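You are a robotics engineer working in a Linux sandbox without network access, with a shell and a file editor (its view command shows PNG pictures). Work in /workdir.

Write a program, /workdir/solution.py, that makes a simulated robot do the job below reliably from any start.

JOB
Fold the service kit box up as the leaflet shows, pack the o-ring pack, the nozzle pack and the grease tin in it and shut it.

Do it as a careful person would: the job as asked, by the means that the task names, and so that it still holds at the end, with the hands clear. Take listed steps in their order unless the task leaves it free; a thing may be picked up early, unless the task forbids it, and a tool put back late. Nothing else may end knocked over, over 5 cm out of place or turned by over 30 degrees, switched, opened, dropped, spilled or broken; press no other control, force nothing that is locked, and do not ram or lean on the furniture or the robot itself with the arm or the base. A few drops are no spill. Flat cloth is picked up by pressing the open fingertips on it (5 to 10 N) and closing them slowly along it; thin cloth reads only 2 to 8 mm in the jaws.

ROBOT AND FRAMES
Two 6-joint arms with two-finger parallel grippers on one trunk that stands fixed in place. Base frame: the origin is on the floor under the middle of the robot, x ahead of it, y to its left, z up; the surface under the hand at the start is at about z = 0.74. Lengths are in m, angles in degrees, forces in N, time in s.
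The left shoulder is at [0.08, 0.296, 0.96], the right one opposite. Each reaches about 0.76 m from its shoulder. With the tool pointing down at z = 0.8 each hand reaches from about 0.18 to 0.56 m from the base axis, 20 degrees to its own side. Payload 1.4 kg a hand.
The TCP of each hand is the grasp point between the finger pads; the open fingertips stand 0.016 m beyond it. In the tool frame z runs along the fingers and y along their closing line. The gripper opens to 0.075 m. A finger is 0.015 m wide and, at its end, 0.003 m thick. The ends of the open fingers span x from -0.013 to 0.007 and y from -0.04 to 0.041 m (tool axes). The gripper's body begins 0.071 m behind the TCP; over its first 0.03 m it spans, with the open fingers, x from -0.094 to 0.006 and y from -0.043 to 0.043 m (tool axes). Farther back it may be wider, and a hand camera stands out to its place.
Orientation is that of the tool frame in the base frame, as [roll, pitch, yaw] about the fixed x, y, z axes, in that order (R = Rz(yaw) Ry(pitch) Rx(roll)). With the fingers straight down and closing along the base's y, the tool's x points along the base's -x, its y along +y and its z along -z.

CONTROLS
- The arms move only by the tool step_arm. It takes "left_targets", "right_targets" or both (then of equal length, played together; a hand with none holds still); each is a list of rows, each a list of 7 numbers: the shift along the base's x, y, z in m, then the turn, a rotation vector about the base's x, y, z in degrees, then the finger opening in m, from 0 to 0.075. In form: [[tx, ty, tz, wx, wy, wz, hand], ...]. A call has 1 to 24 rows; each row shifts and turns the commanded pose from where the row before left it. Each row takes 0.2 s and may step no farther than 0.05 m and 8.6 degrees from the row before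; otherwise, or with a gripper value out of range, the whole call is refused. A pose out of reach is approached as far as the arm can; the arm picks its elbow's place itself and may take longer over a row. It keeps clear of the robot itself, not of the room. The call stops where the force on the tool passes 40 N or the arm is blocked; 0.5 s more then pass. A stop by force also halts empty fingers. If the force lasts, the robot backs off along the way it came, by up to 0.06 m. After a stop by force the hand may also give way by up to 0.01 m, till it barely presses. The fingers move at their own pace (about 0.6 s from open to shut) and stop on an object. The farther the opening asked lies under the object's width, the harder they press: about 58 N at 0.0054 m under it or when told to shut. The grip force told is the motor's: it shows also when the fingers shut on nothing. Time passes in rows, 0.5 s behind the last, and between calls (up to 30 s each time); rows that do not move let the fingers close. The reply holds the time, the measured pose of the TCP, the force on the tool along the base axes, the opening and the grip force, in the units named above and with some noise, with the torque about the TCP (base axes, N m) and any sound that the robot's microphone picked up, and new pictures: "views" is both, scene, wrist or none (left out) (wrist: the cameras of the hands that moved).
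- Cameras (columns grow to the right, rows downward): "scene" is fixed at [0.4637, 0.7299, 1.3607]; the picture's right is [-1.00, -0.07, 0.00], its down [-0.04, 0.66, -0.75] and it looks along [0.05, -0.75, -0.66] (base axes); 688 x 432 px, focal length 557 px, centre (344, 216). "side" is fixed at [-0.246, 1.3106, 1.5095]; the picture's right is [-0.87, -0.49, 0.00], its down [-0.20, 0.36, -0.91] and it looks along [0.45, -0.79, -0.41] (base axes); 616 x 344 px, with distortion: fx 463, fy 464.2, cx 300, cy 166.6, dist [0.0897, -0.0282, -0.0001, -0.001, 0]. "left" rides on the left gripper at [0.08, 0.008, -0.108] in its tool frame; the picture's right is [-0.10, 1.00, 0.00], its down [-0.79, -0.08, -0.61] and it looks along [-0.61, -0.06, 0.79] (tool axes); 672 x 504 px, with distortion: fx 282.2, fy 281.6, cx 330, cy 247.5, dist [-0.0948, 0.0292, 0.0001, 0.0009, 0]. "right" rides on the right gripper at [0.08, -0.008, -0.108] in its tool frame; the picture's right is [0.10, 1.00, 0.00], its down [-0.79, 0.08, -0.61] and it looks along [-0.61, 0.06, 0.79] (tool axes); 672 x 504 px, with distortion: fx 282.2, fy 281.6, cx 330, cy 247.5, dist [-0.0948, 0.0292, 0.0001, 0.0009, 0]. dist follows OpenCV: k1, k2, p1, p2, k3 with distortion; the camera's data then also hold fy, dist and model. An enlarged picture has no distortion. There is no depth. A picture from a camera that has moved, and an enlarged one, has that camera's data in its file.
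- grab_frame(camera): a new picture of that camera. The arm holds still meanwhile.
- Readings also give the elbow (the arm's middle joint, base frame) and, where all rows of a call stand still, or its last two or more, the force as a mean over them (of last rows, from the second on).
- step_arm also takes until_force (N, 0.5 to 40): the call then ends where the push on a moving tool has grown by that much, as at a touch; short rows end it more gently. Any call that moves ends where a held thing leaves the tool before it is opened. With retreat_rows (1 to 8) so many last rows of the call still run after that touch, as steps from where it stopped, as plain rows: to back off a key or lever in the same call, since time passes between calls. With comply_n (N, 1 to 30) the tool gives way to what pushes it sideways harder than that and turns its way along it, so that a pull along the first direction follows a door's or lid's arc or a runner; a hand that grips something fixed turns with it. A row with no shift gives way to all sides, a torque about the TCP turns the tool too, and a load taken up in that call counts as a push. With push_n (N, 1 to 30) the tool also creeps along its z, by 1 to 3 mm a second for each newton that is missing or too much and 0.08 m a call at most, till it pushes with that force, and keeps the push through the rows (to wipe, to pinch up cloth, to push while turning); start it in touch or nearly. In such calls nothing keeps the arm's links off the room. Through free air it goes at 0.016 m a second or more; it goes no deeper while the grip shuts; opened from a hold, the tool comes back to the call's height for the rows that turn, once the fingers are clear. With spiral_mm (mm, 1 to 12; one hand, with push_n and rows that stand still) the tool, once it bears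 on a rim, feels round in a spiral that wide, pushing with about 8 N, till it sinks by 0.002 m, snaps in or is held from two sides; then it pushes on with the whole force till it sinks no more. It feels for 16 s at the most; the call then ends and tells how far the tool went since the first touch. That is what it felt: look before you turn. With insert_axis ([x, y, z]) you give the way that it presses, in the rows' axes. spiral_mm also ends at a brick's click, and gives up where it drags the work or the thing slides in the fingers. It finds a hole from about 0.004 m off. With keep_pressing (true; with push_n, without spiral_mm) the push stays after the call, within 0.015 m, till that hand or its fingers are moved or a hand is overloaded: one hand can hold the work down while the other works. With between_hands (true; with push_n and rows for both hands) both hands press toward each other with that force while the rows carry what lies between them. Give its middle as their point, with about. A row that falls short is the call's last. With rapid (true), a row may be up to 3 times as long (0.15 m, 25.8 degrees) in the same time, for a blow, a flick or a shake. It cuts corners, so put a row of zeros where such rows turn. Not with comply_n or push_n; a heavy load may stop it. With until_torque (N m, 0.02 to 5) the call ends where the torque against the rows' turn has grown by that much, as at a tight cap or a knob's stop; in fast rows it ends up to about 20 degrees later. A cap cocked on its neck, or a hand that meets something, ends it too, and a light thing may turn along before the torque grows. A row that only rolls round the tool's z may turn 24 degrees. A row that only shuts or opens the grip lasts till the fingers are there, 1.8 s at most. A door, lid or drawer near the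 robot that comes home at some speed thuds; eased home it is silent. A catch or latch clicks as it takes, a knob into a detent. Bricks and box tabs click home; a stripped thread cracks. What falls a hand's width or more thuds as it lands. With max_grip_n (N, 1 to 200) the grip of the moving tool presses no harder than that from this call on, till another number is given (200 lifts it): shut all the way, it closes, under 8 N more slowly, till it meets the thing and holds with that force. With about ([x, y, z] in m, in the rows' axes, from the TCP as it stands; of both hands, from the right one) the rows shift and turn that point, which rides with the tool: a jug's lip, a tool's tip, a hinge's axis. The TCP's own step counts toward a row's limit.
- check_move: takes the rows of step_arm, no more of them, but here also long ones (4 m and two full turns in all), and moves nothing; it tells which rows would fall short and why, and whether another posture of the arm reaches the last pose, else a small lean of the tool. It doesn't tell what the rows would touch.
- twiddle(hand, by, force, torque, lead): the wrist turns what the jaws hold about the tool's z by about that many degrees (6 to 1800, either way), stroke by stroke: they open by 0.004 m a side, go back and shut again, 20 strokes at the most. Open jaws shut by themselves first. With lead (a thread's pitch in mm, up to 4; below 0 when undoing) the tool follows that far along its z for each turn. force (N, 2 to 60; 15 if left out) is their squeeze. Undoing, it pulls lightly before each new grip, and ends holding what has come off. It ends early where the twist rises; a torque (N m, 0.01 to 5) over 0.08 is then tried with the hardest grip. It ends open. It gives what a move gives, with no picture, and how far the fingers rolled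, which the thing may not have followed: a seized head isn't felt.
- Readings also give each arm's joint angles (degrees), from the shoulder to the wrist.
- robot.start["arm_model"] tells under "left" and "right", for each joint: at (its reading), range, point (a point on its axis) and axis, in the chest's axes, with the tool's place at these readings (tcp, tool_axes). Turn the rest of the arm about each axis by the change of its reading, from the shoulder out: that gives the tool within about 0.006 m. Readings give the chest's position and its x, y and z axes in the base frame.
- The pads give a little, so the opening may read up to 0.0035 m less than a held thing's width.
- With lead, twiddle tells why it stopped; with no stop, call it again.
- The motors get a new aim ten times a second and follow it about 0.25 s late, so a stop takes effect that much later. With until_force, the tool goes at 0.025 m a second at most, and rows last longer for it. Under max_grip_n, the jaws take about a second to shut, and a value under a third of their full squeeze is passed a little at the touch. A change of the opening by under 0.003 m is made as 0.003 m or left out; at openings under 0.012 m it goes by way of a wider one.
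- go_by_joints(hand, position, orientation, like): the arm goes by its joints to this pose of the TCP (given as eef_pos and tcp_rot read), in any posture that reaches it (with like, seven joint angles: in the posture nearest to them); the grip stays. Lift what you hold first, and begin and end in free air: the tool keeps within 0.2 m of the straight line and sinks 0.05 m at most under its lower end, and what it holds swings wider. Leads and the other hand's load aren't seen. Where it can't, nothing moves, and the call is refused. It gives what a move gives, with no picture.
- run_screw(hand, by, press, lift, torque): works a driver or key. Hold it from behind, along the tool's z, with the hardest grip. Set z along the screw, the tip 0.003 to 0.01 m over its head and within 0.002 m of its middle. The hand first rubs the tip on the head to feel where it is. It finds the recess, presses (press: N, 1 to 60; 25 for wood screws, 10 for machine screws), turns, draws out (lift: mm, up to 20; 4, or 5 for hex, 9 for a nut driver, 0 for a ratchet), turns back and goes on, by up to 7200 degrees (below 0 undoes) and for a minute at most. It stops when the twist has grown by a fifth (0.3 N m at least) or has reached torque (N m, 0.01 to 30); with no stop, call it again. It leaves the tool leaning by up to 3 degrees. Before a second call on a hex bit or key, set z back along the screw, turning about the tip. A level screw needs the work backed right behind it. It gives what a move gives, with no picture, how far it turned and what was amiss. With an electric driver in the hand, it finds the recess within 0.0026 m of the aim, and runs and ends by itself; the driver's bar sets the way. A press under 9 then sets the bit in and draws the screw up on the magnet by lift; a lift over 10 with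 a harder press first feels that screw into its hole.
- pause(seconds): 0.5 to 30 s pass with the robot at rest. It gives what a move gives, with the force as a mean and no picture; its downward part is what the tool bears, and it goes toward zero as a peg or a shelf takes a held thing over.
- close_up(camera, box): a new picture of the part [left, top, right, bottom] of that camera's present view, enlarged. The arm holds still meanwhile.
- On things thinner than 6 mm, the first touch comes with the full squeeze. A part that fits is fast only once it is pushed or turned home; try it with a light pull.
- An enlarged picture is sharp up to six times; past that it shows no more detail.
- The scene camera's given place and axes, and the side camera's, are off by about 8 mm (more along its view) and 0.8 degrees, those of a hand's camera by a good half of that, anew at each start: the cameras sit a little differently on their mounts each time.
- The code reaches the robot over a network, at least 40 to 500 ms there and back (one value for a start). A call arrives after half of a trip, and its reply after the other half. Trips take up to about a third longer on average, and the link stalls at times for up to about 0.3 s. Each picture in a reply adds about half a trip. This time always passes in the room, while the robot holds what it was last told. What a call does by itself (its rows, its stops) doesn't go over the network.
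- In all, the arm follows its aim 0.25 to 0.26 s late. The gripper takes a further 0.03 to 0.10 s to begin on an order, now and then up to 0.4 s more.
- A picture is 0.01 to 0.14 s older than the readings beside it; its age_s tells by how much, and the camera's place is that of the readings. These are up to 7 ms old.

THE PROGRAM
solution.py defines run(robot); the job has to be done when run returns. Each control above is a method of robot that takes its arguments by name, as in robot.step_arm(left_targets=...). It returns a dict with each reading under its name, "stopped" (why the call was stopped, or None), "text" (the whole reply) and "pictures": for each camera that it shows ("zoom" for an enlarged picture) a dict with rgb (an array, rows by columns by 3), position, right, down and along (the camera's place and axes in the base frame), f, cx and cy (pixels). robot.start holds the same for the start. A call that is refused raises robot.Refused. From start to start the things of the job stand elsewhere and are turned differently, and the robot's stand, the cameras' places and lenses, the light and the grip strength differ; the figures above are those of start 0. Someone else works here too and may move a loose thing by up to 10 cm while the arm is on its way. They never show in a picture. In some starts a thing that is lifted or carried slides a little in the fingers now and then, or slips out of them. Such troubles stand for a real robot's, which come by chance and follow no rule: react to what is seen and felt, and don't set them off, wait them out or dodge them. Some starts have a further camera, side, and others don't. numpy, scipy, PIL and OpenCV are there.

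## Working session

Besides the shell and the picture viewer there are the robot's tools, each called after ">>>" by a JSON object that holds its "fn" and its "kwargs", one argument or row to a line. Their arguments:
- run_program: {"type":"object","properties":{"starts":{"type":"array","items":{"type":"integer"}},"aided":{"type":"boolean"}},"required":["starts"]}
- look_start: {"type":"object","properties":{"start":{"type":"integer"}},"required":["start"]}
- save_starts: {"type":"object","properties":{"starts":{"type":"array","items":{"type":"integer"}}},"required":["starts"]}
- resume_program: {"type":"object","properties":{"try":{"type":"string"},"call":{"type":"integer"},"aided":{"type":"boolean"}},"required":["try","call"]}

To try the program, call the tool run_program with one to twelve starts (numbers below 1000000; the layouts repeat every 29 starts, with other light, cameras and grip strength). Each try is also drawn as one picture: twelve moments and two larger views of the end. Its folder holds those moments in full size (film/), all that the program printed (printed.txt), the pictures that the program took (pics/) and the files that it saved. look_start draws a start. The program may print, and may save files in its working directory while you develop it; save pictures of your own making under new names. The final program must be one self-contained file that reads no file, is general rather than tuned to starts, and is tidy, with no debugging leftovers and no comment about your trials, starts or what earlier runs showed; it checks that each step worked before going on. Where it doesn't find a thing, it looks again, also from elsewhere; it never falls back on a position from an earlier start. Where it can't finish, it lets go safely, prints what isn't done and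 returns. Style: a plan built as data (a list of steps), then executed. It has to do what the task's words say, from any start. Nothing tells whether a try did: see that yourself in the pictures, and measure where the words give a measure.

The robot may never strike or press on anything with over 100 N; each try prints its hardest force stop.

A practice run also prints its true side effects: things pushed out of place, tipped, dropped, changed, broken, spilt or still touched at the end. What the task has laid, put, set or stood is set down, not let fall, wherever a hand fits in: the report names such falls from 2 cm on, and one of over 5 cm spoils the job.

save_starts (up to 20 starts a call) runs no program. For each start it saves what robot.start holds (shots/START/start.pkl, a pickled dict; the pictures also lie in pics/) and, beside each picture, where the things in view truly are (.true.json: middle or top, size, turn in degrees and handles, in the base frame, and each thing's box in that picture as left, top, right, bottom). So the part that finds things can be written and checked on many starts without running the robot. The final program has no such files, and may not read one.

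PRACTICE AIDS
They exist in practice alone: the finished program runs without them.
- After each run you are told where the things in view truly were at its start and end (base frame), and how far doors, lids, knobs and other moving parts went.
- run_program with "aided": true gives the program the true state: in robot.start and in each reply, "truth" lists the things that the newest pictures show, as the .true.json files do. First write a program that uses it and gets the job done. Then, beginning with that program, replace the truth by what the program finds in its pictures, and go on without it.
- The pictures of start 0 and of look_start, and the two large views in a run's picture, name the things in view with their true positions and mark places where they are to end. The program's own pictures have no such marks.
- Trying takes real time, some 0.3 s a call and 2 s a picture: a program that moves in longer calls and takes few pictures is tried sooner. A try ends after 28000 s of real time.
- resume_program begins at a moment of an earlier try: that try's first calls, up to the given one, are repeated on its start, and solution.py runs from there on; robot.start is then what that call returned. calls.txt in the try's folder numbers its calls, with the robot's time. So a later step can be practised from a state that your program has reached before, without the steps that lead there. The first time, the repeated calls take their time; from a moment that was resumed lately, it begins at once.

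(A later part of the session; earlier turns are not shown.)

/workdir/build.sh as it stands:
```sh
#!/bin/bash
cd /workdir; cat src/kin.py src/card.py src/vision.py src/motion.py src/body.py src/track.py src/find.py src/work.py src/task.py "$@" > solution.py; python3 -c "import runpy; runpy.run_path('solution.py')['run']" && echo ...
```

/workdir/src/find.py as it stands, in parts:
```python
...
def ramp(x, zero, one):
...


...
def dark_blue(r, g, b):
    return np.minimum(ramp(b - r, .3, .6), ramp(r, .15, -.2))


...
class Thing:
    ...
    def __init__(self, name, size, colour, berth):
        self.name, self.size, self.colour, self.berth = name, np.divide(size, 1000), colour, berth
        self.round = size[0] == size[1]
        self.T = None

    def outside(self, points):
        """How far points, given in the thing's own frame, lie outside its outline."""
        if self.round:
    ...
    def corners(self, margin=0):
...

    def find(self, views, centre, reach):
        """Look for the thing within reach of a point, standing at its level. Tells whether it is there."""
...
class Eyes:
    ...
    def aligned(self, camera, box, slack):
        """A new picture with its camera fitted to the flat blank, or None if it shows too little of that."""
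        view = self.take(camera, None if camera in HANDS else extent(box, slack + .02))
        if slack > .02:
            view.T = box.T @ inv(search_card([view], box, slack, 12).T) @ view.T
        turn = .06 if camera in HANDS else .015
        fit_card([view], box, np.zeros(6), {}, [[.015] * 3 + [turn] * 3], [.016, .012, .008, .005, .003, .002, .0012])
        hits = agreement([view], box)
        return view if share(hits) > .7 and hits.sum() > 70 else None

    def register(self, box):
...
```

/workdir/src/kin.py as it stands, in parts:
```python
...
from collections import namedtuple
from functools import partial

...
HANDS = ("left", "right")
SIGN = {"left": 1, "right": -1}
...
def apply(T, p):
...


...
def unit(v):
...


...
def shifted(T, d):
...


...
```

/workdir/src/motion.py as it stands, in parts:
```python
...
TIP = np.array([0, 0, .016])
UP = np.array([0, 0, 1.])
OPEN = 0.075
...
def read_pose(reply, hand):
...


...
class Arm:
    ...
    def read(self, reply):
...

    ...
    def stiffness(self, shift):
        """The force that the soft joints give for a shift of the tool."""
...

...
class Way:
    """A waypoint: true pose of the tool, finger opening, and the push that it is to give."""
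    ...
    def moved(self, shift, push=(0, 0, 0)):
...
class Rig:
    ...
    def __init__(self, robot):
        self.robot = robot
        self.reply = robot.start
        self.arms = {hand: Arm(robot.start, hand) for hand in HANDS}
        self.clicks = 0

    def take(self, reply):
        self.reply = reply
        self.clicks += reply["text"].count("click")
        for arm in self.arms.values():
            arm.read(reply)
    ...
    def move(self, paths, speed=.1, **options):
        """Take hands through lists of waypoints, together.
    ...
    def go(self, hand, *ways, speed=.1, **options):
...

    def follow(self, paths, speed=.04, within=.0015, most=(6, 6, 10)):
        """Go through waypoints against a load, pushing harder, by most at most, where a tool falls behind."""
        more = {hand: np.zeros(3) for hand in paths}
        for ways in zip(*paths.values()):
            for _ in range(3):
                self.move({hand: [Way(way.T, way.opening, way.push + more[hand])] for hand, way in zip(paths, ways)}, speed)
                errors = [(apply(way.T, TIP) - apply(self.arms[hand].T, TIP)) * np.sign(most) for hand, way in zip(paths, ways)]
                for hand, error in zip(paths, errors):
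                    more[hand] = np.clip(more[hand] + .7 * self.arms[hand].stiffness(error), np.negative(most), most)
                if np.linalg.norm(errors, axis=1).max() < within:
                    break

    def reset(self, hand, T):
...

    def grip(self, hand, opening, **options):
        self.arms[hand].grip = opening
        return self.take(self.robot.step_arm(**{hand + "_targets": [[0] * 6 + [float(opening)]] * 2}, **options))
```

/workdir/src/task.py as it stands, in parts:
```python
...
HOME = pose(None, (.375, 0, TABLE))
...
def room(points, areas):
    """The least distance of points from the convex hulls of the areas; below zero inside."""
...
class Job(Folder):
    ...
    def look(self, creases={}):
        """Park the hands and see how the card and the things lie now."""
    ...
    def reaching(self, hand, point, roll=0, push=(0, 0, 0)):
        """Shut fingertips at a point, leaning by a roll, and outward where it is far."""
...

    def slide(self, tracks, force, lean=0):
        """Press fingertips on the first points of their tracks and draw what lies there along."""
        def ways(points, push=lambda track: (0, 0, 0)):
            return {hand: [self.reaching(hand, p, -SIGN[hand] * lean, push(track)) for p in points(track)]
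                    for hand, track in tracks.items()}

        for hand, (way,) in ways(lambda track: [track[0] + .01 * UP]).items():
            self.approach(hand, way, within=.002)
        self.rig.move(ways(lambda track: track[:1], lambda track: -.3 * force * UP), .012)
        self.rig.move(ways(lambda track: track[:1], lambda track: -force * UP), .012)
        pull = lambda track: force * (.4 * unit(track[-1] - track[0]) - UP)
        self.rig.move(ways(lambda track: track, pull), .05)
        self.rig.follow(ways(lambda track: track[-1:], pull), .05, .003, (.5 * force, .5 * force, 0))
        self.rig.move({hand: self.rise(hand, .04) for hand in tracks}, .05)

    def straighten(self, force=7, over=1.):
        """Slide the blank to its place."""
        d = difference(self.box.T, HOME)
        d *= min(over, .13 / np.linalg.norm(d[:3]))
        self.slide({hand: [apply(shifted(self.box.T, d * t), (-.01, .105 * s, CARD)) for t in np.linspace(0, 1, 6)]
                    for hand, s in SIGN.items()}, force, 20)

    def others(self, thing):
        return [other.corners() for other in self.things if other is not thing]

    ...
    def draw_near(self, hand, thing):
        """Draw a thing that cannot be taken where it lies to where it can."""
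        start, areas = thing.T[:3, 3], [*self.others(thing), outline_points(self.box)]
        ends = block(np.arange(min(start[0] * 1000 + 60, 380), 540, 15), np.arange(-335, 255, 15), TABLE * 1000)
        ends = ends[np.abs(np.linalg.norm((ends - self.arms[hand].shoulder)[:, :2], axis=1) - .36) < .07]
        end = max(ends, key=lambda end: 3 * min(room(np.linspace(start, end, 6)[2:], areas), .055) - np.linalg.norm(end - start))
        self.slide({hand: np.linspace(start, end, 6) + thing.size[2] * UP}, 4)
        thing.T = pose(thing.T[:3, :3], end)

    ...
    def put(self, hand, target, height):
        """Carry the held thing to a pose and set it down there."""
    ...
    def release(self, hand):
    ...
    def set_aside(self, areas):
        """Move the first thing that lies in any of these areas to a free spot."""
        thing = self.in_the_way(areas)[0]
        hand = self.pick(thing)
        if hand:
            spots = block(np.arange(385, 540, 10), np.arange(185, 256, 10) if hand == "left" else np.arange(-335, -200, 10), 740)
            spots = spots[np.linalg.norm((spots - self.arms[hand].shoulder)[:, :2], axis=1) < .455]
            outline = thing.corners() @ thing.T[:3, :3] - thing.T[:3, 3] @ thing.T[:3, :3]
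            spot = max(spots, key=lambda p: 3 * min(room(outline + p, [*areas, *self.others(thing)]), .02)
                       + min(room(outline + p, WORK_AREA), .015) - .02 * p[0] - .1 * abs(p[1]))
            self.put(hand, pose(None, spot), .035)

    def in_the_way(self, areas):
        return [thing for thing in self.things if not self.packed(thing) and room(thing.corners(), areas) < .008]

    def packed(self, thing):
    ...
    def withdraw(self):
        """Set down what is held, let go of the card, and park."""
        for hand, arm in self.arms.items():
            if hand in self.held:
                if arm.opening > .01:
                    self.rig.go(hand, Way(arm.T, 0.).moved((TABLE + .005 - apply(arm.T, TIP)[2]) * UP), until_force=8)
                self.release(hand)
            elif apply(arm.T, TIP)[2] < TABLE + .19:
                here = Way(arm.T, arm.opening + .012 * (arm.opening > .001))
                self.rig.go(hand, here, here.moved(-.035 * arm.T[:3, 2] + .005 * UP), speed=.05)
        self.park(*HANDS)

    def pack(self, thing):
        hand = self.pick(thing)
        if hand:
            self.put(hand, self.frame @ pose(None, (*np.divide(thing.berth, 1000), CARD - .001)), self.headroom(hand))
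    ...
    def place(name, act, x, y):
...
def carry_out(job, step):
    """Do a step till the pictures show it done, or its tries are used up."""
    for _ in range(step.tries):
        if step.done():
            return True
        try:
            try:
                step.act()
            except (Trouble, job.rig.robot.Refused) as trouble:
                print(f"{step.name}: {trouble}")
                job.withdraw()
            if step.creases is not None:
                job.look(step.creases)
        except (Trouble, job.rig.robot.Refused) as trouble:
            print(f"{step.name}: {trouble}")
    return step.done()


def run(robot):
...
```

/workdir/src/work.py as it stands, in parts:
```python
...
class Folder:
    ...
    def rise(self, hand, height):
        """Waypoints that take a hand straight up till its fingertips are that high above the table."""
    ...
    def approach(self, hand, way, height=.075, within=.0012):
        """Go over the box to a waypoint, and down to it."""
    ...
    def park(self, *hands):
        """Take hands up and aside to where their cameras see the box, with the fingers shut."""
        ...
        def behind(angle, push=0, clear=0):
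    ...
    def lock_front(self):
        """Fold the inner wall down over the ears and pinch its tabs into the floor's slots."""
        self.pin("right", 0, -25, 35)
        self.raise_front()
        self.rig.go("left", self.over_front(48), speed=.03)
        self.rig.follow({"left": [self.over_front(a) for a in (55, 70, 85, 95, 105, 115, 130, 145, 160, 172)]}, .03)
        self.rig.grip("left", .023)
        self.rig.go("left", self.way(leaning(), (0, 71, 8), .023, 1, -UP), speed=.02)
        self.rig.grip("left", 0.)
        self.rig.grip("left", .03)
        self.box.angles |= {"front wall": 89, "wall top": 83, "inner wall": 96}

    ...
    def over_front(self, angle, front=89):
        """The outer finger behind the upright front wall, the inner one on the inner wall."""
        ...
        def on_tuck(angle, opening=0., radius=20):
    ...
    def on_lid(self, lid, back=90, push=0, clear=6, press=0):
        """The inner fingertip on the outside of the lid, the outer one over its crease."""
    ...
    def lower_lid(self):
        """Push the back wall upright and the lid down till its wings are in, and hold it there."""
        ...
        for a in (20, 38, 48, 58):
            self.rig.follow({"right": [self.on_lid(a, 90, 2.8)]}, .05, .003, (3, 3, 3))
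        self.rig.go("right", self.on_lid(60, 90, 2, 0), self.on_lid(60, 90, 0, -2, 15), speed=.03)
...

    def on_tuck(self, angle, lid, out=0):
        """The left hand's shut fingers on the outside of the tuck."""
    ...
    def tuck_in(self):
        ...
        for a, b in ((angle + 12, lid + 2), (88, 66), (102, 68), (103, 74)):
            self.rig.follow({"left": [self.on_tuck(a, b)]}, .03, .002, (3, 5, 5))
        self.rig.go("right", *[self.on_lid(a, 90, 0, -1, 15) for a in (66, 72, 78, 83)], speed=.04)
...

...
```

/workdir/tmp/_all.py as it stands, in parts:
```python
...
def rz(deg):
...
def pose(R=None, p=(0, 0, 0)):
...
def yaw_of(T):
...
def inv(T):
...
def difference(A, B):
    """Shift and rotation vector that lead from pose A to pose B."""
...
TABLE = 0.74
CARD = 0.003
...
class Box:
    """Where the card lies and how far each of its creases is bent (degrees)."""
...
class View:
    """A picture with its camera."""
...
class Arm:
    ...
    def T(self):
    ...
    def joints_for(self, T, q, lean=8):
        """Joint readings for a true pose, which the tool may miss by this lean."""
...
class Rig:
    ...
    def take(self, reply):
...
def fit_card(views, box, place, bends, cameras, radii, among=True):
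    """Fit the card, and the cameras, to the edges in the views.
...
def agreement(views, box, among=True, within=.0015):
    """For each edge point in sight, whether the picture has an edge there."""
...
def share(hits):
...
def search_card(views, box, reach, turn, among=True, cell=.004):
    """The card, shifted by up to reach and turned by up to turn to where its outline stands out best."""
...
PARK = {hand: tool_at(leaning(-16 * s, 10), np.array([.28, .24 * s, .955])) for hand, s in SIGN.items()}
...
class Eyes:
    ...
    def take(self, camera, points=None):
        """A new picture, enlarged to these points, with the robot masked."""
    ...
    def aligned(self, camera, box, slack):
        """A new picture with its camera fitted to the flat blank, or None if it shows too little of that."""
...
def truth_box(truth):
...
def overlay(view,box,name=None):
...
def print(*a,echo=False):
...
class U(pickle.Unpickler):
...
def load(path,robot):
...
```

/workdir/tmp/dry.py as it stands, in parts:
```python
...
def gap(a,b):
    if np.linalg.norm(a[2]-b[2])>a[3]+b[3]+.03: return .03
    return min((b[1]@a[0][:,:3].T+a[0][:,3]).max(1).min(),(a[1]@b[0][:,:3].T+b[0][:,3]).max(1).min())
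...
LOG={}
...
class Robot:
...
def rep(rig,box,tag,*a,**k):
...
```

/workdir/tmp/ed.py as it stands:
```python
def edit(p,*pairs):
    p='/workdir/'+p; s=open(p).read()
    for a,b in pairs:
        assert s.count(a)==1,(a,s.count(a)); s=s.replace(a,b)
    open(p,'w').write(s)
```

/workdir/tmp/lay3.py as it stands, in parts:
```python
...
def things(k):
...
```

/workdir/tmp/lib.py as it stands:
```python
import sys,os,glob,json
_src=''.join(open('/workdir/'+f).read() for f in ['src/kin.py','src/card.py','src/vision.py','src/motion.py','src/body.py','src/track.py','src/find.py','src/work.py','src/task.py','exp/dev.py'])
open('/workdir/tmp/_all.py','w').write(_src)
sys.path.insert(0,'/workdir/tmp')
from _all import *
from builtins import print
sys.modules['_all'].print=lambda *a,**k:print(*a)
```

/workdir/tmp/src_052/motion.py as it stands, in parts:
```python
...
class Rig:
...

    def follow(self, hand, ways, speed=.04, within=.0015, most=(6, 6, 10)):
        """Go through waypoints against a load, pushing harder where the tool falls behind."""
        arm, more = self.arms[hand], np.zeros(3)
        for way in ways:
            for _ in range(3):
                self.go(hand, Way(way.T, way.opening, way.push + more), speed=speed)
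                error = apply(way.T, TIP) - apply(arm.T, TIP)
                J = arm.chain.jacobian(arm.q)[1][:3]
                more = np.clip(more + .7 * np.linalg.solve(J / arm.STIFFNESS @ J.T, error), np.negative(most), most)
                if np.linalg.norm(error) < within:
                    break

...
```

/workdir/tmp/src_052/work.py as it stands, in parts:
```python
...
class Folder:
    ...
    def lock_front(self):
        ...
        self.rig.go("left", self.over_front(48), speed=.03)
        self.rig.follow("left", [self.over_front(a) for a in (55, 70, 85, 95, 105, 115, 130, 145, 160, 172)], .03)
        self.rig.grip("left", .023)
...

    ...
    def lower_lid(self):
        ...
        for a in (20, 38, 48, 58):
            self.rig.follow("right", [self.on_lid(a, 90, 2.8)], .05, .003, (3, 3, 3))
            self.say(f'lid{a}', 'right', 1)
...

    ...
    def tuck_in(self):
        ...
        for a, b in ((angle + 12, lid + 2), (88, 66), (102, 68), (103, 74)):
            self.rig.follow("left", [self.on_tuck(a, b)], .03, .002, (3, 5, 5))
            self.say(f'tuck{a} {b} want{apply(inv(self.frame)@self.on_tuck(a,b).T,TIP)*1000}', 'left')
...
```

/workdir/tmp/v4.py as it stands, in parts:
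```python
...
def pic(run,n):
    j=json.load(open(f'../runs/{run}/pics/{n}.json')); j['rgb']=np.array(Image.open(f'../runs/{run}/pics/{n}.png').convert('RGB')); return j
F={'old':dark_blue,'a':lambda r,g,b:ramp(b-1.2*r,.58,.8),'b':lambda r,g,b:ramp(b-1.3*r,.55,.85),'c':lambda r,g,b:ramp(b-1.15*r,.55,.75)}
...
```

```bash
cd /workdir/tmp; python3 - <<'E'
from ed import edit
edit('src/find.py',('return np.minimum(ramp(b - r, .3, .6), ramp(r, .15, -.2))','return ramp(b - 1.15 * r, .55, .75)'))
from lib import *
from PIL import Image
def pic(run,n):
    j=json.load(open(f'../runs/{run}/pics/{n}.json')); j['rgb']=np.array(Image.open(f'../runs/{run}/pics/{n}.png').convert('RGB')); return j
names=sorted(os.path.basename(f)[:-4] for f in glob.glob('../runs/055_start9/pics/*.png')); print(names[:26])
n,job=U(open('/workdir/runs/055_start9/ck_0.pkl','rb')).load()
tiles=[]
for n in [n for n in names if 'scene' in n][:3]:
    v=View(pic('055_start9',n))
    b=search_card([v],Box(pose(None,(.39,0,.74))),.22,44); print(n,b.T[:2,3]*1000,yaw_of(b.T))
    fit_card([v],b,np.zeros(6),{},[[.015]*3+[.05]*3],[.015,.01,.006,.003,.002]); h=agreement([v],b); print(share(h),h.sum(),difference(v.told,v.T)*1000)
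    tiles.append(cv2.resize(overlay(v,b),(448,300)))
for n in [n for n in names if 'left' in n][1:4]: tiles.append(cv2.resize(pic('055_start9',n)['rgb'][...,::-1],(448,300)))
cv2.imwrite('a.png',np.vstack([np.hstack(tiles[:3]),np.hstack(tiles[3:])]))
E
```

```text
['000_left', '000_right', '000_scene', '000_side', '007_scene', '008_left', '009_right', '011_left', '014_left', '016_left', '020_right', '023_right', '025_right', '029_scene', '030_left', '031_right', '033_left', '036_left', '038_left', '042_right', '045_right', '047_right', '052_zoom', '053_left', '054_right', '055_scene']
000_scene [442.  80.] 28.0
0.8590308370044053 585 [  3.5  11.2  10.7  -0.8  -0.8 -15.7]
007_scene [446.  76.] 29.999999999999996
0.657856093979442 448 [-12.4   0.7  11.3   0.1  -0.8  19.3]
029_scene [442.  76.] 29.999999999999996
0.644640234948605 439 [-16.5   0.6  11.3   0.1  -1.   19.3]
```

View /workdir/tmp/a.png

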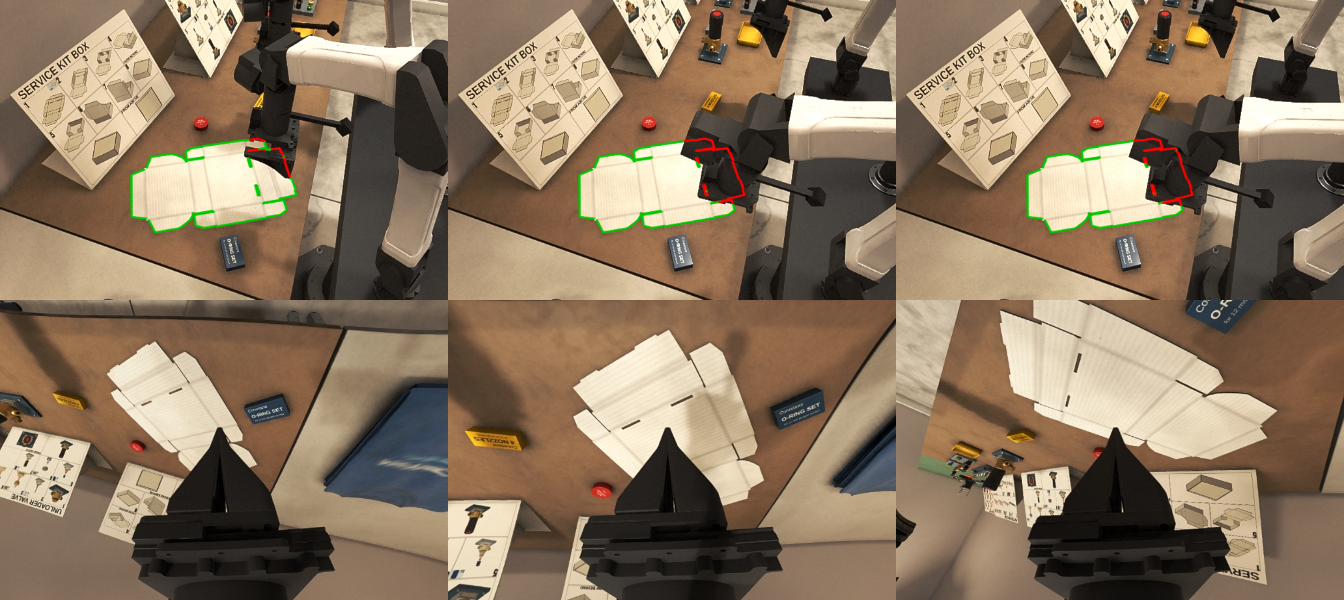

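```bash
cd /workdir/tmp; python3 - <<'E'
from lib import *
from PIL import Image
def pic(run,n):
    j=json.load(open(f'../runs/{run}/pics/{n}.json')); j['rgb']=np.array(Image.open(f'../runs/{run}/pics/{n}.png').convert('RGB')); return j
n,job=U(open('/workdir/runs/055_start9/ck_0.pkl','rb')).load()
for h,a in job.arms.items(): a.q=a.joints_for(PARK[h],a.q); a.opening=0
class R:
    def grab_frame(s,camera): return dict(pictures={camera:pic('055_start9',s.n)})
job.rig.robot=r=R(); tiles=[]
for r.n in ('007_scene','029_scene'):
    v=job.eyes.take('scene')
    b=search_card([v],Box(pose(None,(.39,0,.74))),.22,44); print(n,b.T[:2,3]*1000,yaw_of(b.T))
    fit_card([v],b,np.zeros(6),{},[[.015]*3+[.05]*3],[.015,.01,.006,.003,.002]); h=agreement([v],b); print(share(h),h.sum(),difference(v.told,v.T)*1000)
    tiles.append(overlay(v,b))
    for r.n in ('008_left','009_right','011_left'):
        w=job.eyes.aligned(r.n[4:],b,.08); print(r.n,w is not None)
cv2.imwrite('a.png',np.hstack(tiles))
E
sed -n 1,12p ../runs/055_start9/calls.txt | tr '\n' ';'
```

```text
0 [446.  76.] 29.999999999999996
0.9902676399026764 407 [-12.5   0.6  11.6   0.3  -0.8  19.3]
008_left True
009_right True
011_left True
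0 [442.  76.] 29.999999999999996
0.656203288490284 439 [-16.5   0.6  11.3   0.1  -1.   19.3]
008_left True
009_right True
011_left True
1 2.7 s step_arm;2 3.6 s go_by_joints;3 4.7 s step_arm;4 5.6 s go_by_joints;5 6.7 s step_arm;6 6.9 s grab_frame;7 7.4 s grab_frame;8 7.8 s grab_frame;9 10.1 s step_arm;10 10.3 s grab_frame;11 13.4 s step_arm;12 13.6 s grab_frame;
```

```bash
cd /workdir/tmp; python3 - <<'E'
from lib import *
from PIL import Image
def pic(run,n):
    j=json.load(open(f'../runs/{run}/pics/{n}.json')); j['rgb']=np.array(Image.open(f'../runs/{run}/pics/{n}.png').convert('RGB')); return j
n,job=U(open('/workdir/runs/055_start9/ck_0.pkl','rb')).load()
for h,a in job.arms.items(): a.q=a.joints_for(PARK[h],a.q); a.opening=0
class R:
    def grab_frame(s,camera): return dict(pictures={camera:pic('055_start9',s.n)})
job.rig.robot=r=R(); tiles=[]
box=Box(pose(rz(30),(.446,.076,TABLE)))
for r.n in ('009_right','020_right','023_right','025_right','011_left','014_left','016_left','008_left'):
    for h,a in job.arms.items(): a.q=a.joints_for(PARK[h],a.q)
    view=job.eyes.take(r.n[4:]); T0=view.T
    b=search_card([view], box, .08, 12); view.T = box.T @ inv(b.T) @ view.T
    fit_card([view], box, np.zeros(6), {}, [[.015] * 3 + [.06] * 3], [.016, .012, .008, .005, .003, .002, .0012])
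    h=agreement([view],box); print(r.n,f'{share(h):.2f}',h.sum(),difference(box.T,b.T)[[0,1,5]]*[1000,1000,57],difference(T0,view.T)*[1000,1000,1000,57,57,57])
    tiles.append(cv2.resize(overlay(view,box),(400,300)))
cv2.imwrite('a.png',np.vstack([np.hstack(tiles[:4]),np.hstack(tiles[4:])]))
E
```

```text
009_right 0.99 667 [32. 24. -2.] [ 5.1 -6.8  0.7 -2.1  2.7  1.6]
020_right 0.97 468 [ 4. 28.  0.] [ 3.1 -7.5 -0.7 -3.5  1.1  2.2]
023_right 0.42 167 [56. 80.  4.] [-81.5 -54.8  10.5  -1.8  -1.   -3.4]
025_right 0.99 466 [ 8. 24. -4.] [ -0.7 -12.4  -4.7  -4.1   0.7   2.1]
011_left 0.99 508 [  4. -16.  -6.] [ -6.3 -11.6  -3.9   1.1  -0.6   6.9]
014_left 0.99 588 [ 8. -8. -8.] [-20.2  -8.2   2.6   0.1   2.3   6.4]
016_left 0.99 582 [  4. -12.  -6.] [ 3.5 -8.1 -6.5 -0.2 -1.7  6.8]
008_left 0.99 501 [  0. -24.  -8.] [-12.  -11.9   1.5  -0.2   1.6   6.8]
```

View /workdir/tmp/a.png

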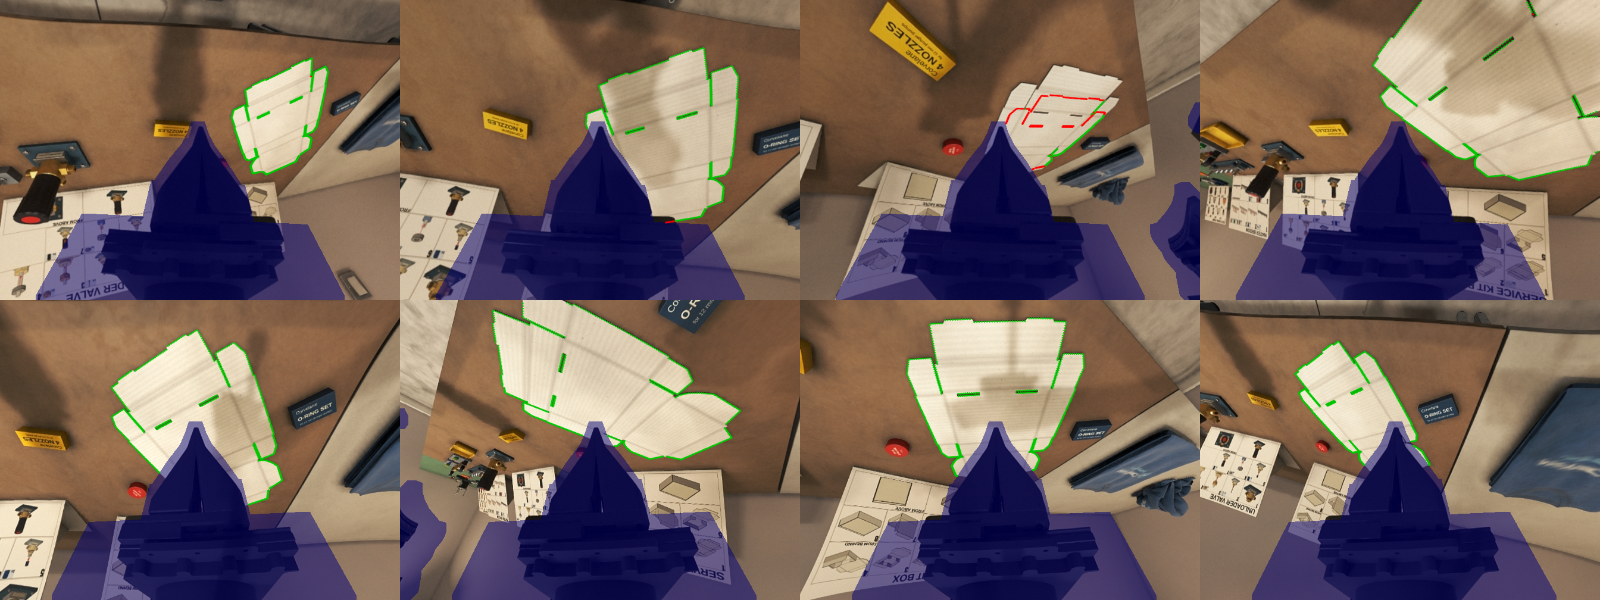

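```bash
cd /workdir/tmp; python3 - <<'E'
from ed import edit
edit('src/find.py',('''        if slack > .02:
            view.T = box.T @ inv(search_card([view], box, slack, 12).T) @ view.T
        turn = .06 if camera in HANDS else .015
        fit_card([view], box, np.zeros(6), {}, [[.015] * 3 + [turn] * 3], [.016, .012, .008, .005, .003, .002, .0012])
        hits = agreement([view], box)
        return view if share(hits) > .7 and hits.sum() > 70 else None
''','''        given, turn = view.T, .06 if camera in HANDS else .015
        for tilt in ((0, 0), (1, 0), (-1, 0), (0, 1), (0, -1)):
            view.T = shifted(given, turn * np.r_[0, 0, 0, tilt, 0])
            if slack > .02:
                view.T = box.T @ inv(search_card([view], box, slack, 12).T) @ view.T
            fit_card([view], box, np.zeros(6), {}, [[.015] * 3 + [turn] * 3], [.016, .012, .008, .005, .003, .002, .0012])
            hits = agreement([view], box)
            if share(hits) > .75 and hits.sum() > 70:
                return view
'''))
s=open('../src/task.py').read()
i=s.index('    def slide('); j=s.index('    def others(')
s=s[:i]+'''    def slide(self, tracks, force, lean=0):
        """Press fingertips on the first points of their tracks and draw what lies there along."""
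        def ways(part, push=0, pull=0):
            return {hand: [self.reaching(hand, p, -SIGN[hand] * lean, pull * unit(track[-1] - track[0]) - push * UP)
                           for p in track[part]] for hand, track in tracks.items()}

        for hand, (first,) in ways(slice(1)).items():
            self.approach(hand, first.moved(.01 * UP), within=.002)
        self.rig.move(ways(slice(1), 2), .012)
        self.rig.move(ways(slice(1), force), .012)
        self.rig.move(ways(slice(None), force, .4 * force), .05)
        self.rig.move({hand: self.rise(hand, .04) for hand in tracks}, .05)

    def straighten(self):
        """Slide the blank toward its place. The fingertips creep on the card, so they go further."""
        d = difference(self.box.T, HOME)
        d *= min(1.15, .13 / np.linalg.norm(d[:3]))
        self.slide({hand: [apply(shifted(self.box.T, d * t), (-.01, .105 * s, CARD)) for t in np.linspace(0, 1, 6)]
                    for hand, s in SIGN.items()}, 11, 20)

'''+s[j:]
open('../src/task.py','w').write(s)
edit('src/task.py',
('+ thing.size[2] * UP}, 4)','+ thing.size[2] * UP}, 5)'),
('axis=1) < .455]','axis=1) < .468]'),
('''            self.put(hand, pose(None, spot), .035)
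''','''            self.put(hand, pose(None, spot), .035)
            thing.aside = spot, areas
'''),
('''        return [thing for thing in self.things if not self.packed(thing) and room(thing.corners(), areas) < .008]
''','''        """The things in these areas, except those for which there is no better spot."""
        return [thing for thing in self.things if not self.packed(thing) and room(thing.corners(), areas) < .004
                and np.linalg.norm(thing.T[:3, 3] - thing.aside) > .015]
'''),
('thing.aside = spot, areas','thing.aside = spot'),
('''        for hand, arm in self.arms.items():
            if hand in self.held:
                if arm.opening > .01:
                    self.rig.go(hand, Way(arm.T, 0.).moved((TABLE + .005 - apply(arm.T, TIP)[2]) * UP), until_force=8)
                self.release(hand)
            elif apply(arm.T, TIP)[2] < TABLE + .19:
                here = Way(arm.T, arm.opening + .012 * (arm.opening > .001))
                self.rig.go(hand, here, here.moved(-.035 * arm.T[:3, 2] + .005 * UP), speed=.05)
        self.park(*HANDS)
''','''        for hand, arm in self.arms.items():
            with suppress(*self.rig.troubles):
                if hand in self.held and arm.opening > .01:
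                    self.rig.go(hand, Way(arm.T, 0.).moved((TABLE + .005 - apply(arm.T, TIP)[2]) * UP), until_force=8)
            with suppress(*self.rig.troubles):
                if hand in self.held:
                    self.release(hand)
                elif apply(arm.T, TIP)[2] < TABLE + .19:
                    self.rig.back_off(hand)
        for hand in HANDS * 2:
            with suppress(*self.rig.troubles):
                self.park(hand)
'''),
('''        try:
            try:
                step.act()
            except (Trouble, job.rig.robot.Refused) as trouble:
                print(f"{step.name}: {trouble}")
                job.withdraw()
            if step.creases is not None:
                job.look(step.creases)
        except (Trouble, job.rig.robot.Refused) as trouble:
            print(f"{step.name}: {trouble}")
''','''        for action in [step.act] + [partial(job.look, step.creases)] * (step.creases is not None):
            try:
                action()
            except job.rig.troubles as trouble:
                print(f"{step.name}: {trouble}")
                job.withdraw()
'''))
edit('src/find.py',('''        self.T = None

    def outside''','''        self.T = None
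        self.aside = np.zeros(3)

    def outside'''))
edit('src/kin.py',('from functools import partial','from contextlib import suppress\nfrom functools import partial'))
edit('src/motion.py',('''        self.clicks = 0
''','''        self.clicks = 0

    @property
    def troubles(self):
        return Trouble, self.robot.Refused
'''),
('''    def grip(self, hand, opening, **options):''','''    def back_off(self, hand):
        """Ease a hand's push, let go of the card and draw back along the fingers."""
        arm = self.arms[hand]
        ease = difference(arm.aim, read_pose(self.reply, hand)) * arm.push.any() / 4
        back = np.r_[-.035 * arm.T[:3, 2] + .012 * UP, 0, 0, 0] / 4
        arm.grip = float(min(arm.opening + .012 * (arm.opening > .001), OPEN))
        arm.aim, arm.push, arm.aim_known = shifted(arm.aim, 4 * (ease + back)), np.zeros(3), False
        rows = [[*map(float, d[:3]), *map(float, np.degrees(d[3:])), arm.grip] for d in [ease] * 4 + [back] * 4]
        self.take(self.robot.step_arm(**{hand + "_targets": rows}))

    def grip(self, hand, opening, **options):'''),
('''    def follow(self, paths, speed=.04, within=.0015, most=(6, 6, 10)):
        """Go through waypoints against a load, pushing harder, by most at most, where a tool falls behind."""
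        more = {hand: np.zeros(3) for hand in paths}
        for ways in zip(*paths.values()):
            for _ in range(3):
                self.move({hand: [Way(way.T, way.opening, way.push + more[hand])] for hand, way in zip(paths, ways)}, speed)
                errors = [(apply(way.T, TIP) - apply(self.arms[hand].T, TIP)) * np.sign(most) for hand, way in zip(paths, ways)]
                for hand, error in zip(paths, errors):
                    more[hand] = np.clip(more[hand] + .7 * self.arms[hand].stiffness(error), np.negative(most), most)
                if np.linalg.norm(errors, axis=1).max() < within:
                    break
''','''    def follow(self, hand, ways, speed=.04, within=.0015, most=(6, 6, 10)):
        """Go through waypoints against a load, pushing harder where the tool falls behind."""
        arm, more = self.arms[hand], np.zeros(3)
        for way in ways:
            for _ in range(3):
                self.go(hand, Way(way.T, way.opening, way.push + more), speed=speed)
                error = apply(way.T, TIP) - apply(arm.T, TIP)
                more = np.clip(more + .7 * arm.stiffness(error), np.negative(most), most)
                if np.linalg.norm(error) < within:
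                    break
'''))
edit('src/work.py',
('self.rig.follow({"left": [self.over_front(a) for a in (55, 70, 85, 95, 105, 115, 130, 145, 160, 172)]}, .03)','self.rig.follow("left", [self.over_front(a) for a in (55, 70, 85, 95, 105, 115, 130, 145, 160, 172)], .03)'),
('self.rig.follow({"right": [self.on_lid(a, 90, 2.8)]}, .05, .003, (3, 3, 3))','self.rig.follow("right", [self.on_lid(a, 90, 2.8)], .05, .003, (3, 3, 3))'),
('self.rig.follow({"left": [self.on_tuck(a, b)]}, .03, .002, (3, 5, 5))','self.rig.follow("left", [self.on_tuck(a, b)], .03, .002, (3, 5, 5))'))
E
cat > dry3.py <<'E'
"""Dry run of the slide on all layouts, and the spots."""
import dry2
from dry2 import *
from lay3 import things
for k in range(20):
    n,job=U(open('/workdir/runs/055_start12/ck_3.pkl','rb')).load(); job.rig.robot=Robot(); job.box=Box(truth_box(list(things(k).values())))
    for a in job.arms.values(): a.aim_known=True
    try: job.straighten()
    except Trouble as e: print(e)
    LOG.pop('table',0); dry.rep(None,None,f'{k} {job.box.T[:2,3]*1000} {yaw_of(job.box.T):.0f}')
E
sed -i 's/if np.linalg.norm(a\[2\]-b\[2\])>a\[3\]+b\[3\]+.03: return .03/if np.linalg.norm(a[2]-b[2])>a[3]+b[3]+.08: return .08/; s/if v<(.012 if k\[0\]==.j. else .0245)/if v<(.012 if k[0]=="j" else .08 if k=="arms" else .0245)/' dry.py; python3 dry3.py 2>&1 | cut -c1-160
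```

```text
0 [447.5 113.1] 4 
1 [411.  -67.3] 7 
2 [372.2  -0.9] -4 
3 [327.4 -46.1] -19 
4 [285.5 -25.2] 11 board=16(leftcam)
5 [376.1  37.1] 4 
6 [465.5 -55.9] 13 
7 [386.5  94.9] 16 
8 [419.6 -95. ] -17 
9 [454.   73.9] 29 
10 [311.3  45.9] 5 
11 [384.1  15.1] 12 
12 [ 438.5 -152. ] -15 
13 [377.7 -94.5] 23 
14 [442.7 -69.1] -18 
15 [449.6 -92. ] -18 
16 [455.9 -35.4] 24 
17 [288.6   3.8] 14 board=16(leftcam)
18 [360.8  69.7] 13 
19 [372.6  97.4] 22 
```

```bash
cd /workdir; ./build.sh exp/dev.py
```

```text
built
```

>>> {"fn": "run_program", "kwargs": {
  "starts": [2,6,9,12],
  "aided": true
}}

```text
start 2: the program ran to its end; ended at 200 s after 128 calls; force stops 0; side effects: none; picture: runs/057_start2/film.png
truly, at the start (base frame, m): service kit box middle [0.372, -0.001, 0.741], turned -94.0 degrees; o-ring pack middle [0.488, 0.232, 0.749], turned -163.0 degrees; service kit box inside top [0.374, -0.001, 0.743], turned -94.0 degrees; nozzle pack middle [0.469, -0.18, 0.749], turned 25.0 degrees; grease tin middle [0.334, -0.26, 0.749], turned -130.0 degrees; service kit box right front ear middle [0.27, -0.103, 0.741], turned to -0.0 degrees (shut 90.0, open 0.0); service kit box left front ear middle [0.286, 0.115, 0.741], turned to -0.0 degrees (shut 90.0, open 0.0); service kit box right side middle [0.364, -0.11, 0.741], turned to 0.0 degrees (shut 90.0, open 0.0); service kit box left side middle [0.38, 0.108, 0.741], turned to 0.0 degrees (shut 90.0, open 0.0); service kit box front wall middle [0.281, 0.006, 0.741], turned to -0.0 degrees (shut 90.0, open 0.0); service kit box wall top middle [0.255, 0.008, 0.741], turned to -0.0 degrees (shut 90.0, open 0.0); service kit box inner wall middle [0.23, 0.01, 0.741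], turned to 0.0 degrees (shut 90.0, open 0.0); service kit box left back ear middle [0.471, 0.101, 0.741], turned to 0.0 degrees (shut 90.0, open 0.0); service kit box right back ear middle [0.455, -0.116, 0.741], turned to 0.0 degrees (shut 90.0, open 0.0); service kit box back wall middle [0.464, -0.008, 0.741], turned to -0.0 degrees (shut 90.0, open 0.0); service kit box left lid wing middle [0.56, 0.084, 0.741], turned to 0.0 degrees (shut 90.0, open 0.0)
truly, at the end (base frame, m): service kit box middle [0.372, -0.001, 0.741], turned -94.0 degrees; o-ring pack middle [0.488, 0.232, 0.749], turned -163.0 degrees; service kit box inside top [0.374, -0.001, 0.743], turned -94.0 degrees; nozzle pack middle [0.469, -0.18, 0.749], turned 25.0 degrees; grease tin middle [0.334, -0.26, 0.749], turned -130.0 degrees; service kit box left front ear middle [0.286, 0.114, 0.742], turned to 0.0 degrees (shut 90.0, open 0.0); service kit box right front ear middle [0.271, -0.103, 0.742], turned to 0.1 degrees (shut 90.0, open 0.0); service kit box right side middle [0.365, -0.11, 0.741], turned to -0.0 degrees (shut 90.0, open 0.0); service kit box left side middle [0.38, 0.108, 0.741], turned to -0.0 degrees (shut 90.0, open 0.0); service kit box right back ear middle [0.456, -0.116, 0.742], turned to 0.1 degrees (shut 90.0, open 0.0); service kit box wall top middle [0.255, 0.007, 0.742], turned to -0.0 degrees (shut 90.0, open 0.0); service kit box front wall middle [0.281, 0.005, 0.742], turned to 0.0 degrees (shut 90.0, open 0.0); service kit box inner wall middle [0.229, 0.009, 0.742], turned to -0.0 degrees (shut 90.0, open 0.0); service kit box left back ear middle [0.471, 0.101, 0.742], turned to 0.1 degrees (shut 90.0, open 0.0); adjusting knob middle [0.405,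 -0.57, 0.853], turned -90.0 degrees; service kit box right lid wing middle [0.546, -0.112, 0.742], turned to 0.0 degrees (shut 90.0, open 0.0)
truly, parts that move: service kit box right front ear turns from 90 (shut) to 0 (open) degrees: -0 at the start, -0 to 0.1 on the way, 0.1 at the end; service kit box left front ear turns from 90 (shut) to 0 (open) degrees: -0 at the start, -0 to -0 on the way, 0 at the end; service kit box right side turns from 90 (shut) to 0 (open) degrees: 0 at the start, 0 to 0 on the way, -0 at the end; service kit box left side turns from 90 (shut) to 0 (open) degrees: 0 at the start, 0 to 0 on the way, -0 at the end; service kit box front wall turns from 90 (shut) to 0 (open) degrees: -0 at the start, -0 to -0 on the way, 0 at the end; service kit box wall top turns from 90 (shut) to 0 (open) degrees: -0 at the start, -0 to -0 on the way, -0 at the end; service kit box inner wall turns from 90 (shut) to 0 (open) degrees: 0 at the start, 0 to 0 on the way, -0 at the end; service kit box left back ear turns from 90 (shut) to 0 (open) degrees: 0 at the start, 0 to 0.1 on the way, 0.1 at the end
FAILED lay the blank straight

start 6: the program ran to its end; ended at 855 s after 390 calls; force stops 0; side effects: kit mailer left side is still touched; picture: runs/057_start6/film.png
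truly, at the start (base frame, m): service kit box middle [0.465, -0.056, 0.741], turned -77.0 degrees; o-ring pack middle [0.579, 0.168, 0.749], turned -129.0 degrees; service kit box inside top [0.467, -0.055, 0.743], turned -77.0 degrees; nozzle pack middle [0.683, -0.324, 0.749], turned 108.0 degrees; grease tin middle [0.598, -0.257, 0.749], turned 93.0 degrees; service kit box left front ear middle [0.349, 0.029, 0.741], turned to -0.0 degrees (shut 90.0, open 0.0); service kit box inner wall middle [0.326, -0.089, 0.741], turned to -0.0 degrees (shut 90.0, open 0.0); service kit box wall top middle [0.351, -0.083, 0.741], turned to -0.0 degrees (shut 90.0, open 0.0); service kit box right front ear middle [0.399, -0.184, 0.741], turned to -0.0 degrees (shut 90.0, open 0.0); service kit box front wall middle [0.376, -0.077, 0.741], turned to -0.0 degrees (shut 90.0, open 0.0); service kit box left side middle [0.44, 0.05, 0.741], turned to 0.0 degrees (shut 90.0, open 0.0); service kit box right side middle [0.491, -0.162, 0.741], turned to 0.0 degrees (shut 90.0, open 0.0); service kit box left back ear middle [0.529, 0.071, 0.741], turned to 0.0 degrees (shut 90.0, open 0.0); service kit box back wall middle [0.555, -0.035, 0.741], turned to -0.0 degrees (shut 90.0, open 0.0); service kit box right back ear middle [0.579, -0.141, 0.741], turned to 0.0 degrees (shut 90.0, open 0.0); service kit box left lid wing middle [0.619, 0.082, 0.741], turned to 0.0 degrees (shut 90.0, open 0.0)
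truly, at the end (base frame, m): service kit box middle [0.239, 0.007, 0.098], turned 1.0 degrees; o-ring pack middle [0.577, 0.173, 0.749], turned -135.0 degrees; service kit box inside top [0.238, 0.005, 0.097], turned 1.0 degrees; nozzle pack middle [0.683, -0.324, 0.749], turned 108.0 degrees; grease tin middle [0.598, -0.257, 0.749], turned 93.0 degrees; folded work t-shirt middle [0.579, 0.453, 0.769], turned -89.0 degrees; folded work t-shirt middle [0.586, 0.456, 0.749], turned -91.0 degrees
truly, parts that move: service kit box left front ear turns from 90 (shut) to 0 (open) degrees: -0 at the start, -7 to 149.4 on the way, 88.5 at the end; service kit box inner wall turns from 90 (shut) to 0 (open) degrees: -0 at the start, -0.3 to 13.4 on the way, 0.6 at the end; service kit box wall top turns from 90 (shut) to 0 (open) degrees: -0 at the start, -1.2 to 14.8 on the way, 0.4 at the end; service kit box right front ear turns from 90 (shut) to 0 (open) degrees: -0 at the start, -7.8 to 153.4 on the way, 84.1 at the end; service kit box front wall turns from 90 (shut) to 0 (open) degrees: -0 at the start, -1.7 to 35.1 on the way, 11.7 at the end; service kit box left side turns from 90 (shut) to 0 (open) degrees: 0 at the start, -0.1 to 139.6 on the way, 83.3 at the end; service kit box right side turns from 90 (shut) to 0 (open) degrees: 0 at the start, -0.1 to 140 on the way, 83.3 at the end; service kit box left back ear turns from 90 (shut) to 0 (open) degrees: 0 at the start, -7.3 to 152.1 on the way, 90.4 at the end
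FAILED lift the front wall

start 9: the program ran to its end; ended at 1540 s after 788 calls; force stops 0; side effects: none; picture: runs/057_start9/film.png
truly, at the start (base frame, m): service kit box middle [0.454, 0.074, 0.741], turned -61.0 degrees; o-ring pack middle [0.39, 0.275, 0.749], turned 121.0 degrees; service kit box inside top [0.455, 0.075, 0.743], turned -61.0 degrees; nozzle pack middle [0.442, -0.241, 0.749], turned -100.0 degrees; grease tin middle [0.608, -0.087, 0.749], turned -153.0 degrees; service kit box left front ear middle [0.319, 0.124, 0.741], turned to -0.0 degrees (shut 90.0, open 0.0); service kit box left side middle [0.401, 0.17, 0.741], turned to 0.0 degrees (shut 90.0, open 0.0); service kit box front wall middle [0.374, 0.03, 0.741], turned to -0.0 degrees (shut 90.0, open 0.0); service kit box wall top middle [0.351, 0.017, 0.741], turned to -0.0 degrees (shut 90.0, open 0.0); service kit box right front ear middle [0.424, -0.067, 0.741], turned to -0.0 degrees (shut 90.0, open 0.0); service kit box inner wall middle [0.329, 0.005, 0.741], turned to 0.0 degrees (shut 90.0, open 0.0); service kit box left back ear middle [0.481, 0.213, 0.741], turned to 0.0 degrees (shut 90.0, open 0.0); service kit box right side middle [0.507, -0.022, 0.741], turned to 0.0 degrees (shut 90.0, open 0.0); service kit box back wall middle [0.534, 0.118, 0.741], turned to -0.0 degrees (shut 90.0, open 0.0); service kit box left lid wing middle [0.565, 0.248, 0.741], turned to 0.0 degrees (shut 90.0, open 0.0); service kit box right back ear middle [0.586, 0.022, 0.741], turned to 0.0 degrees (shut 90.0, open 0.0)
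truly, at the end (base frame, m): service kit box middle [0.377, 0.085, 0.741], turned -178.0 degrees; o-ring pack middle [0.398, 0.107, 0.752], turned 177.0 degrees; service kit box inside top [0.377, 0.083, 0.743], turned -178.0 degrees; nozzle pack middle [0.391, 0.051, 0.752], turned 177.0 degrees; grease tin middle [0.315, 0.083, 0.752], turned -157.0 degrees; service kit box right front ear middle [0.309, 0.147, 0.771], turned to 93.4 degrees (shut 90.0, open 0.0); service kit box inner wall middle [0.374, 0.184, 0.774], turned to 63.3 degrees (shut 90.0, open 0.0); service kit box wall top middle [0.373, 0.199, 0.755], turned to 59.5 degrees (shut 90.0, open 0.0); service kit box front wall middle [0.374, 0.176, 0.747], turned to 13.1 degrees (shut 90.0, open 0.0); service kit box lid flap middle [0.385, -0.175, 0.742], turned to 0.1 degrees (shut 90.0, open 0.0); service kit box right side middle [0.284, 0.082, 0.763], turned to 73.1 degrees (shut 90.0, open 0.0); service kit box right lid wing middle [0.284, -0.099, 0.742], turned to 0.8 degrees (shut 90.0, open 0.0); service kit box left front ear middle [0.436, 0.151, 0.767], turned to 93.4 degrees (shut 90.0, open 0.0); service kit box lid middle [0.382, -0.094, 0.742], turned to -0.0 degrees (shut 90.0, open 0.0); service kit box right back ear middle [0.31, 0.017, 0.77], turned to 90.1 degrees (shut 90.0, open 0.0); service kit box left side middle [0.466, 0.087, 0.764], turned to 82.9 degrees (shut 90.0, open 0.0)
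truly, parts that move: service kit box left front ear turns from 90 (shut) to 0 (open) degrees: -0 at the start, -7.3 to 157.7 on the way, 93.4 at the end; service kit box left side turns from 90 (shut) to 0 (open) degrees: 0 at the start, -0.1 to 139.7 on the way, 82.9 at the end; service kit box front wall turns from 90 (shut) to 0 (open) degrees: -0 at the start, -0.3 to 90 on the way, 13.1 at the end; service kit box wall top turns from 90 (shut) to 0 (open) degrees: -0 at the start, -0.8 to 108.8 on the way, 59.5 at the end; service kit box right front ear turns from 90 (shut) to 0 (open) degrees: -0 at the start, -7 to 159.5 on the way, 93.4 at the end; service kit box inner wall turns from 90 (shut) to 0 (open) degrees: 0 at the start, -0.4 to 110.5 on the way, 63.3 at the end; service kit box left back ear turns from 90 (shut) to 0 (open) degrees: 0 at the start, -7.6 to 148.4 on the way, 79.4 at the end; service kit box right side turns from 90 (shut) to 0 (open) degrees: 0 at the start, -0.1 to 139.6 on the way, 73.1 at the end
end call 788 real1870

start 12: the program ran to its end; ended at 794 s after 367 calls; force stops 0; side effects: none; picture: runs/057_start12/film.png
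truly, at the start (base frame, m): service kit box middle [0.439, -0.152, 0.741], turned -105.0 degrees; o-ring pack middle [0.258, 0.051, 0.749], turned -33.0 degrees; service kit box inside top [0.44, -0.152, 0.743], turned -105.0 degrees; nozzle pack middle [0.326, -0.313, 0.749], turned -179.0 degrees; grease tin middle [0.54, -0.359, 0.749], turned -15.0 degrees; service kit box left front ear middle [0.376, -0.022, 0.741], turned to -0.0 degrees (shut 90.0, open 0.0); service kit box inner wall middle [0.3, -0.115, 0.741], turned to 0.0 degrees (shut 90.0, open 0.0); service kit box wall top middle [0.325, -0.122, 0.741], turned to -0.0 degrees (shut 90.0, open 0.0); service kit box front wall middle [0.35, -0.128, 0.741], turned to -0.0 degrees (shut 90.0, open 0.0); service kit box right front ear middle [0.319, -0.233, 0.741], turned to -0.0 degrees (shut 90.0, open 0.0); service kit box left side middle [0.467, -0.047, 0.741], turned to 0.0 degrees (shut 90.0, open 0.0); service kit box right side middle [0.41, -0.257, 0.741], turned to 0.0 degrees (shut 90.0, open 0.0); service kit box right back ear middle [0.498, -0.281, 0.741], turned to 0.0 degrees (shut 90.0, open 0.0); service kit box left back ear middle [0.555, -0.07, 0.741], turned to 0.0 degrees (shut 90.0, open 0.0); adjusting knob middle [0.455, -0.62, 0.853], turned -90.0 degrees; service kit box back wall middle [0.527, -0.176, 0.741], turned to -0.0 degrees (shut 90.0, open 0.0)
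truly, at the end (base frame, m): service kit box middle [0.359, 0.05, 0.742], turned 180.0 degrees; o-ring pack middle [0.514, 0.256, 0.749], turned 0.0 degrees; service kit box inside top [0.359, 0.048, 0.743], turned 180.0 degrees; nozzle pack middle [0.507, -0.28, 0.749], turned 179.0 degrees; grease tin middle [0.54, -0.359, 0.749], turned -15.0 degrees; service kit box right front ear middle [0.298, 0.114, 0.767], turned to 94.6 degrees (shut 90.0, open 0.0); service kit box lid flap middle [0.358, -0.21, 0.742], turned to 0.0 degrees (shut 90.0, open 0.0); service kit box right lid wing middle [0.26, -0.131, 0.742], turned to 1.0 degrees (shut 90.0, open 0.0); service kit box inner wall middle [0.359, 0.193, 0.742], turned to -0.0 degrees (shut 90.0, open 0.0); service kit box wall top middle [0.359, 0.168, 0.742], turned to 0.6 degrees (shut 90.0, open 0.0); service kit box front wall middle [0.359, 0.142, 0.742], turned to -0.0 degrees (shut 90.0, open 0.0); service kit box lid middle [0.359, -0.128, 0.742], turned to -0.1 degrees (shut 90.0, open 0.0); service kit box left front ear middle [0.42, 0.118, 0.767], turned to 85.7 degrees (shut 90.0, open 0.0); service kit box right side middle [0.27, 0.05, 0.764], turned to 83.2 degrees (shut 90.0, open 0.0); service kit box right back ear middle [0.295, -0.015, 0.767], turned to 91.8 degrees (shut 90.0, open 0.0); service kit box left lid wing middle [0.457, -0.131, 0.742], turned to 1.0 degrees (shut 90.0, open 0.0)
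truly, parts that move: service kit box left front ear turns from 90 (shut) to 0 (open) degrees: -0 at the start, -6.7 to 154.4 on the way, 85.7 at the end; service kit box inner wall turns from 90 (shut) to 0 (open) degrees: 0 at the start, 0 to 0 on the way, -0 at the end; service kit box wall top turns from 90 (shut) to 0 (open) degrees: -0 at the start, -0 to 0.7 on the way, 0.6 at the end; service kit box front wall turns from 90 (shut) to 0 (open) degrees: -0 at the start, -0 to 0.8 on the way, -0 at the end; service kit box right front ear turns from 90 (shut) to 0 (open) degrees: -0 at the start, -6.7 to 158 on the way, 94.6 at the end; service kit box left side turns from 90 (shut) to 0 (open) degrees: 0 at the start, -0.1 to 139.4 on the way, 83.6 at the end; service kit box right side turns from 90 (shut) to 0 (open) degrees: 0 at the start, -0.1 to 139.5 on the way, 83.2 at the end; service kit box right back ear turns from 90 (shut) to 0 (open) degrees: 0 at the start, -7 to 153.5 on the way, 91.8 at the end
FAILED turn the front to the left
```

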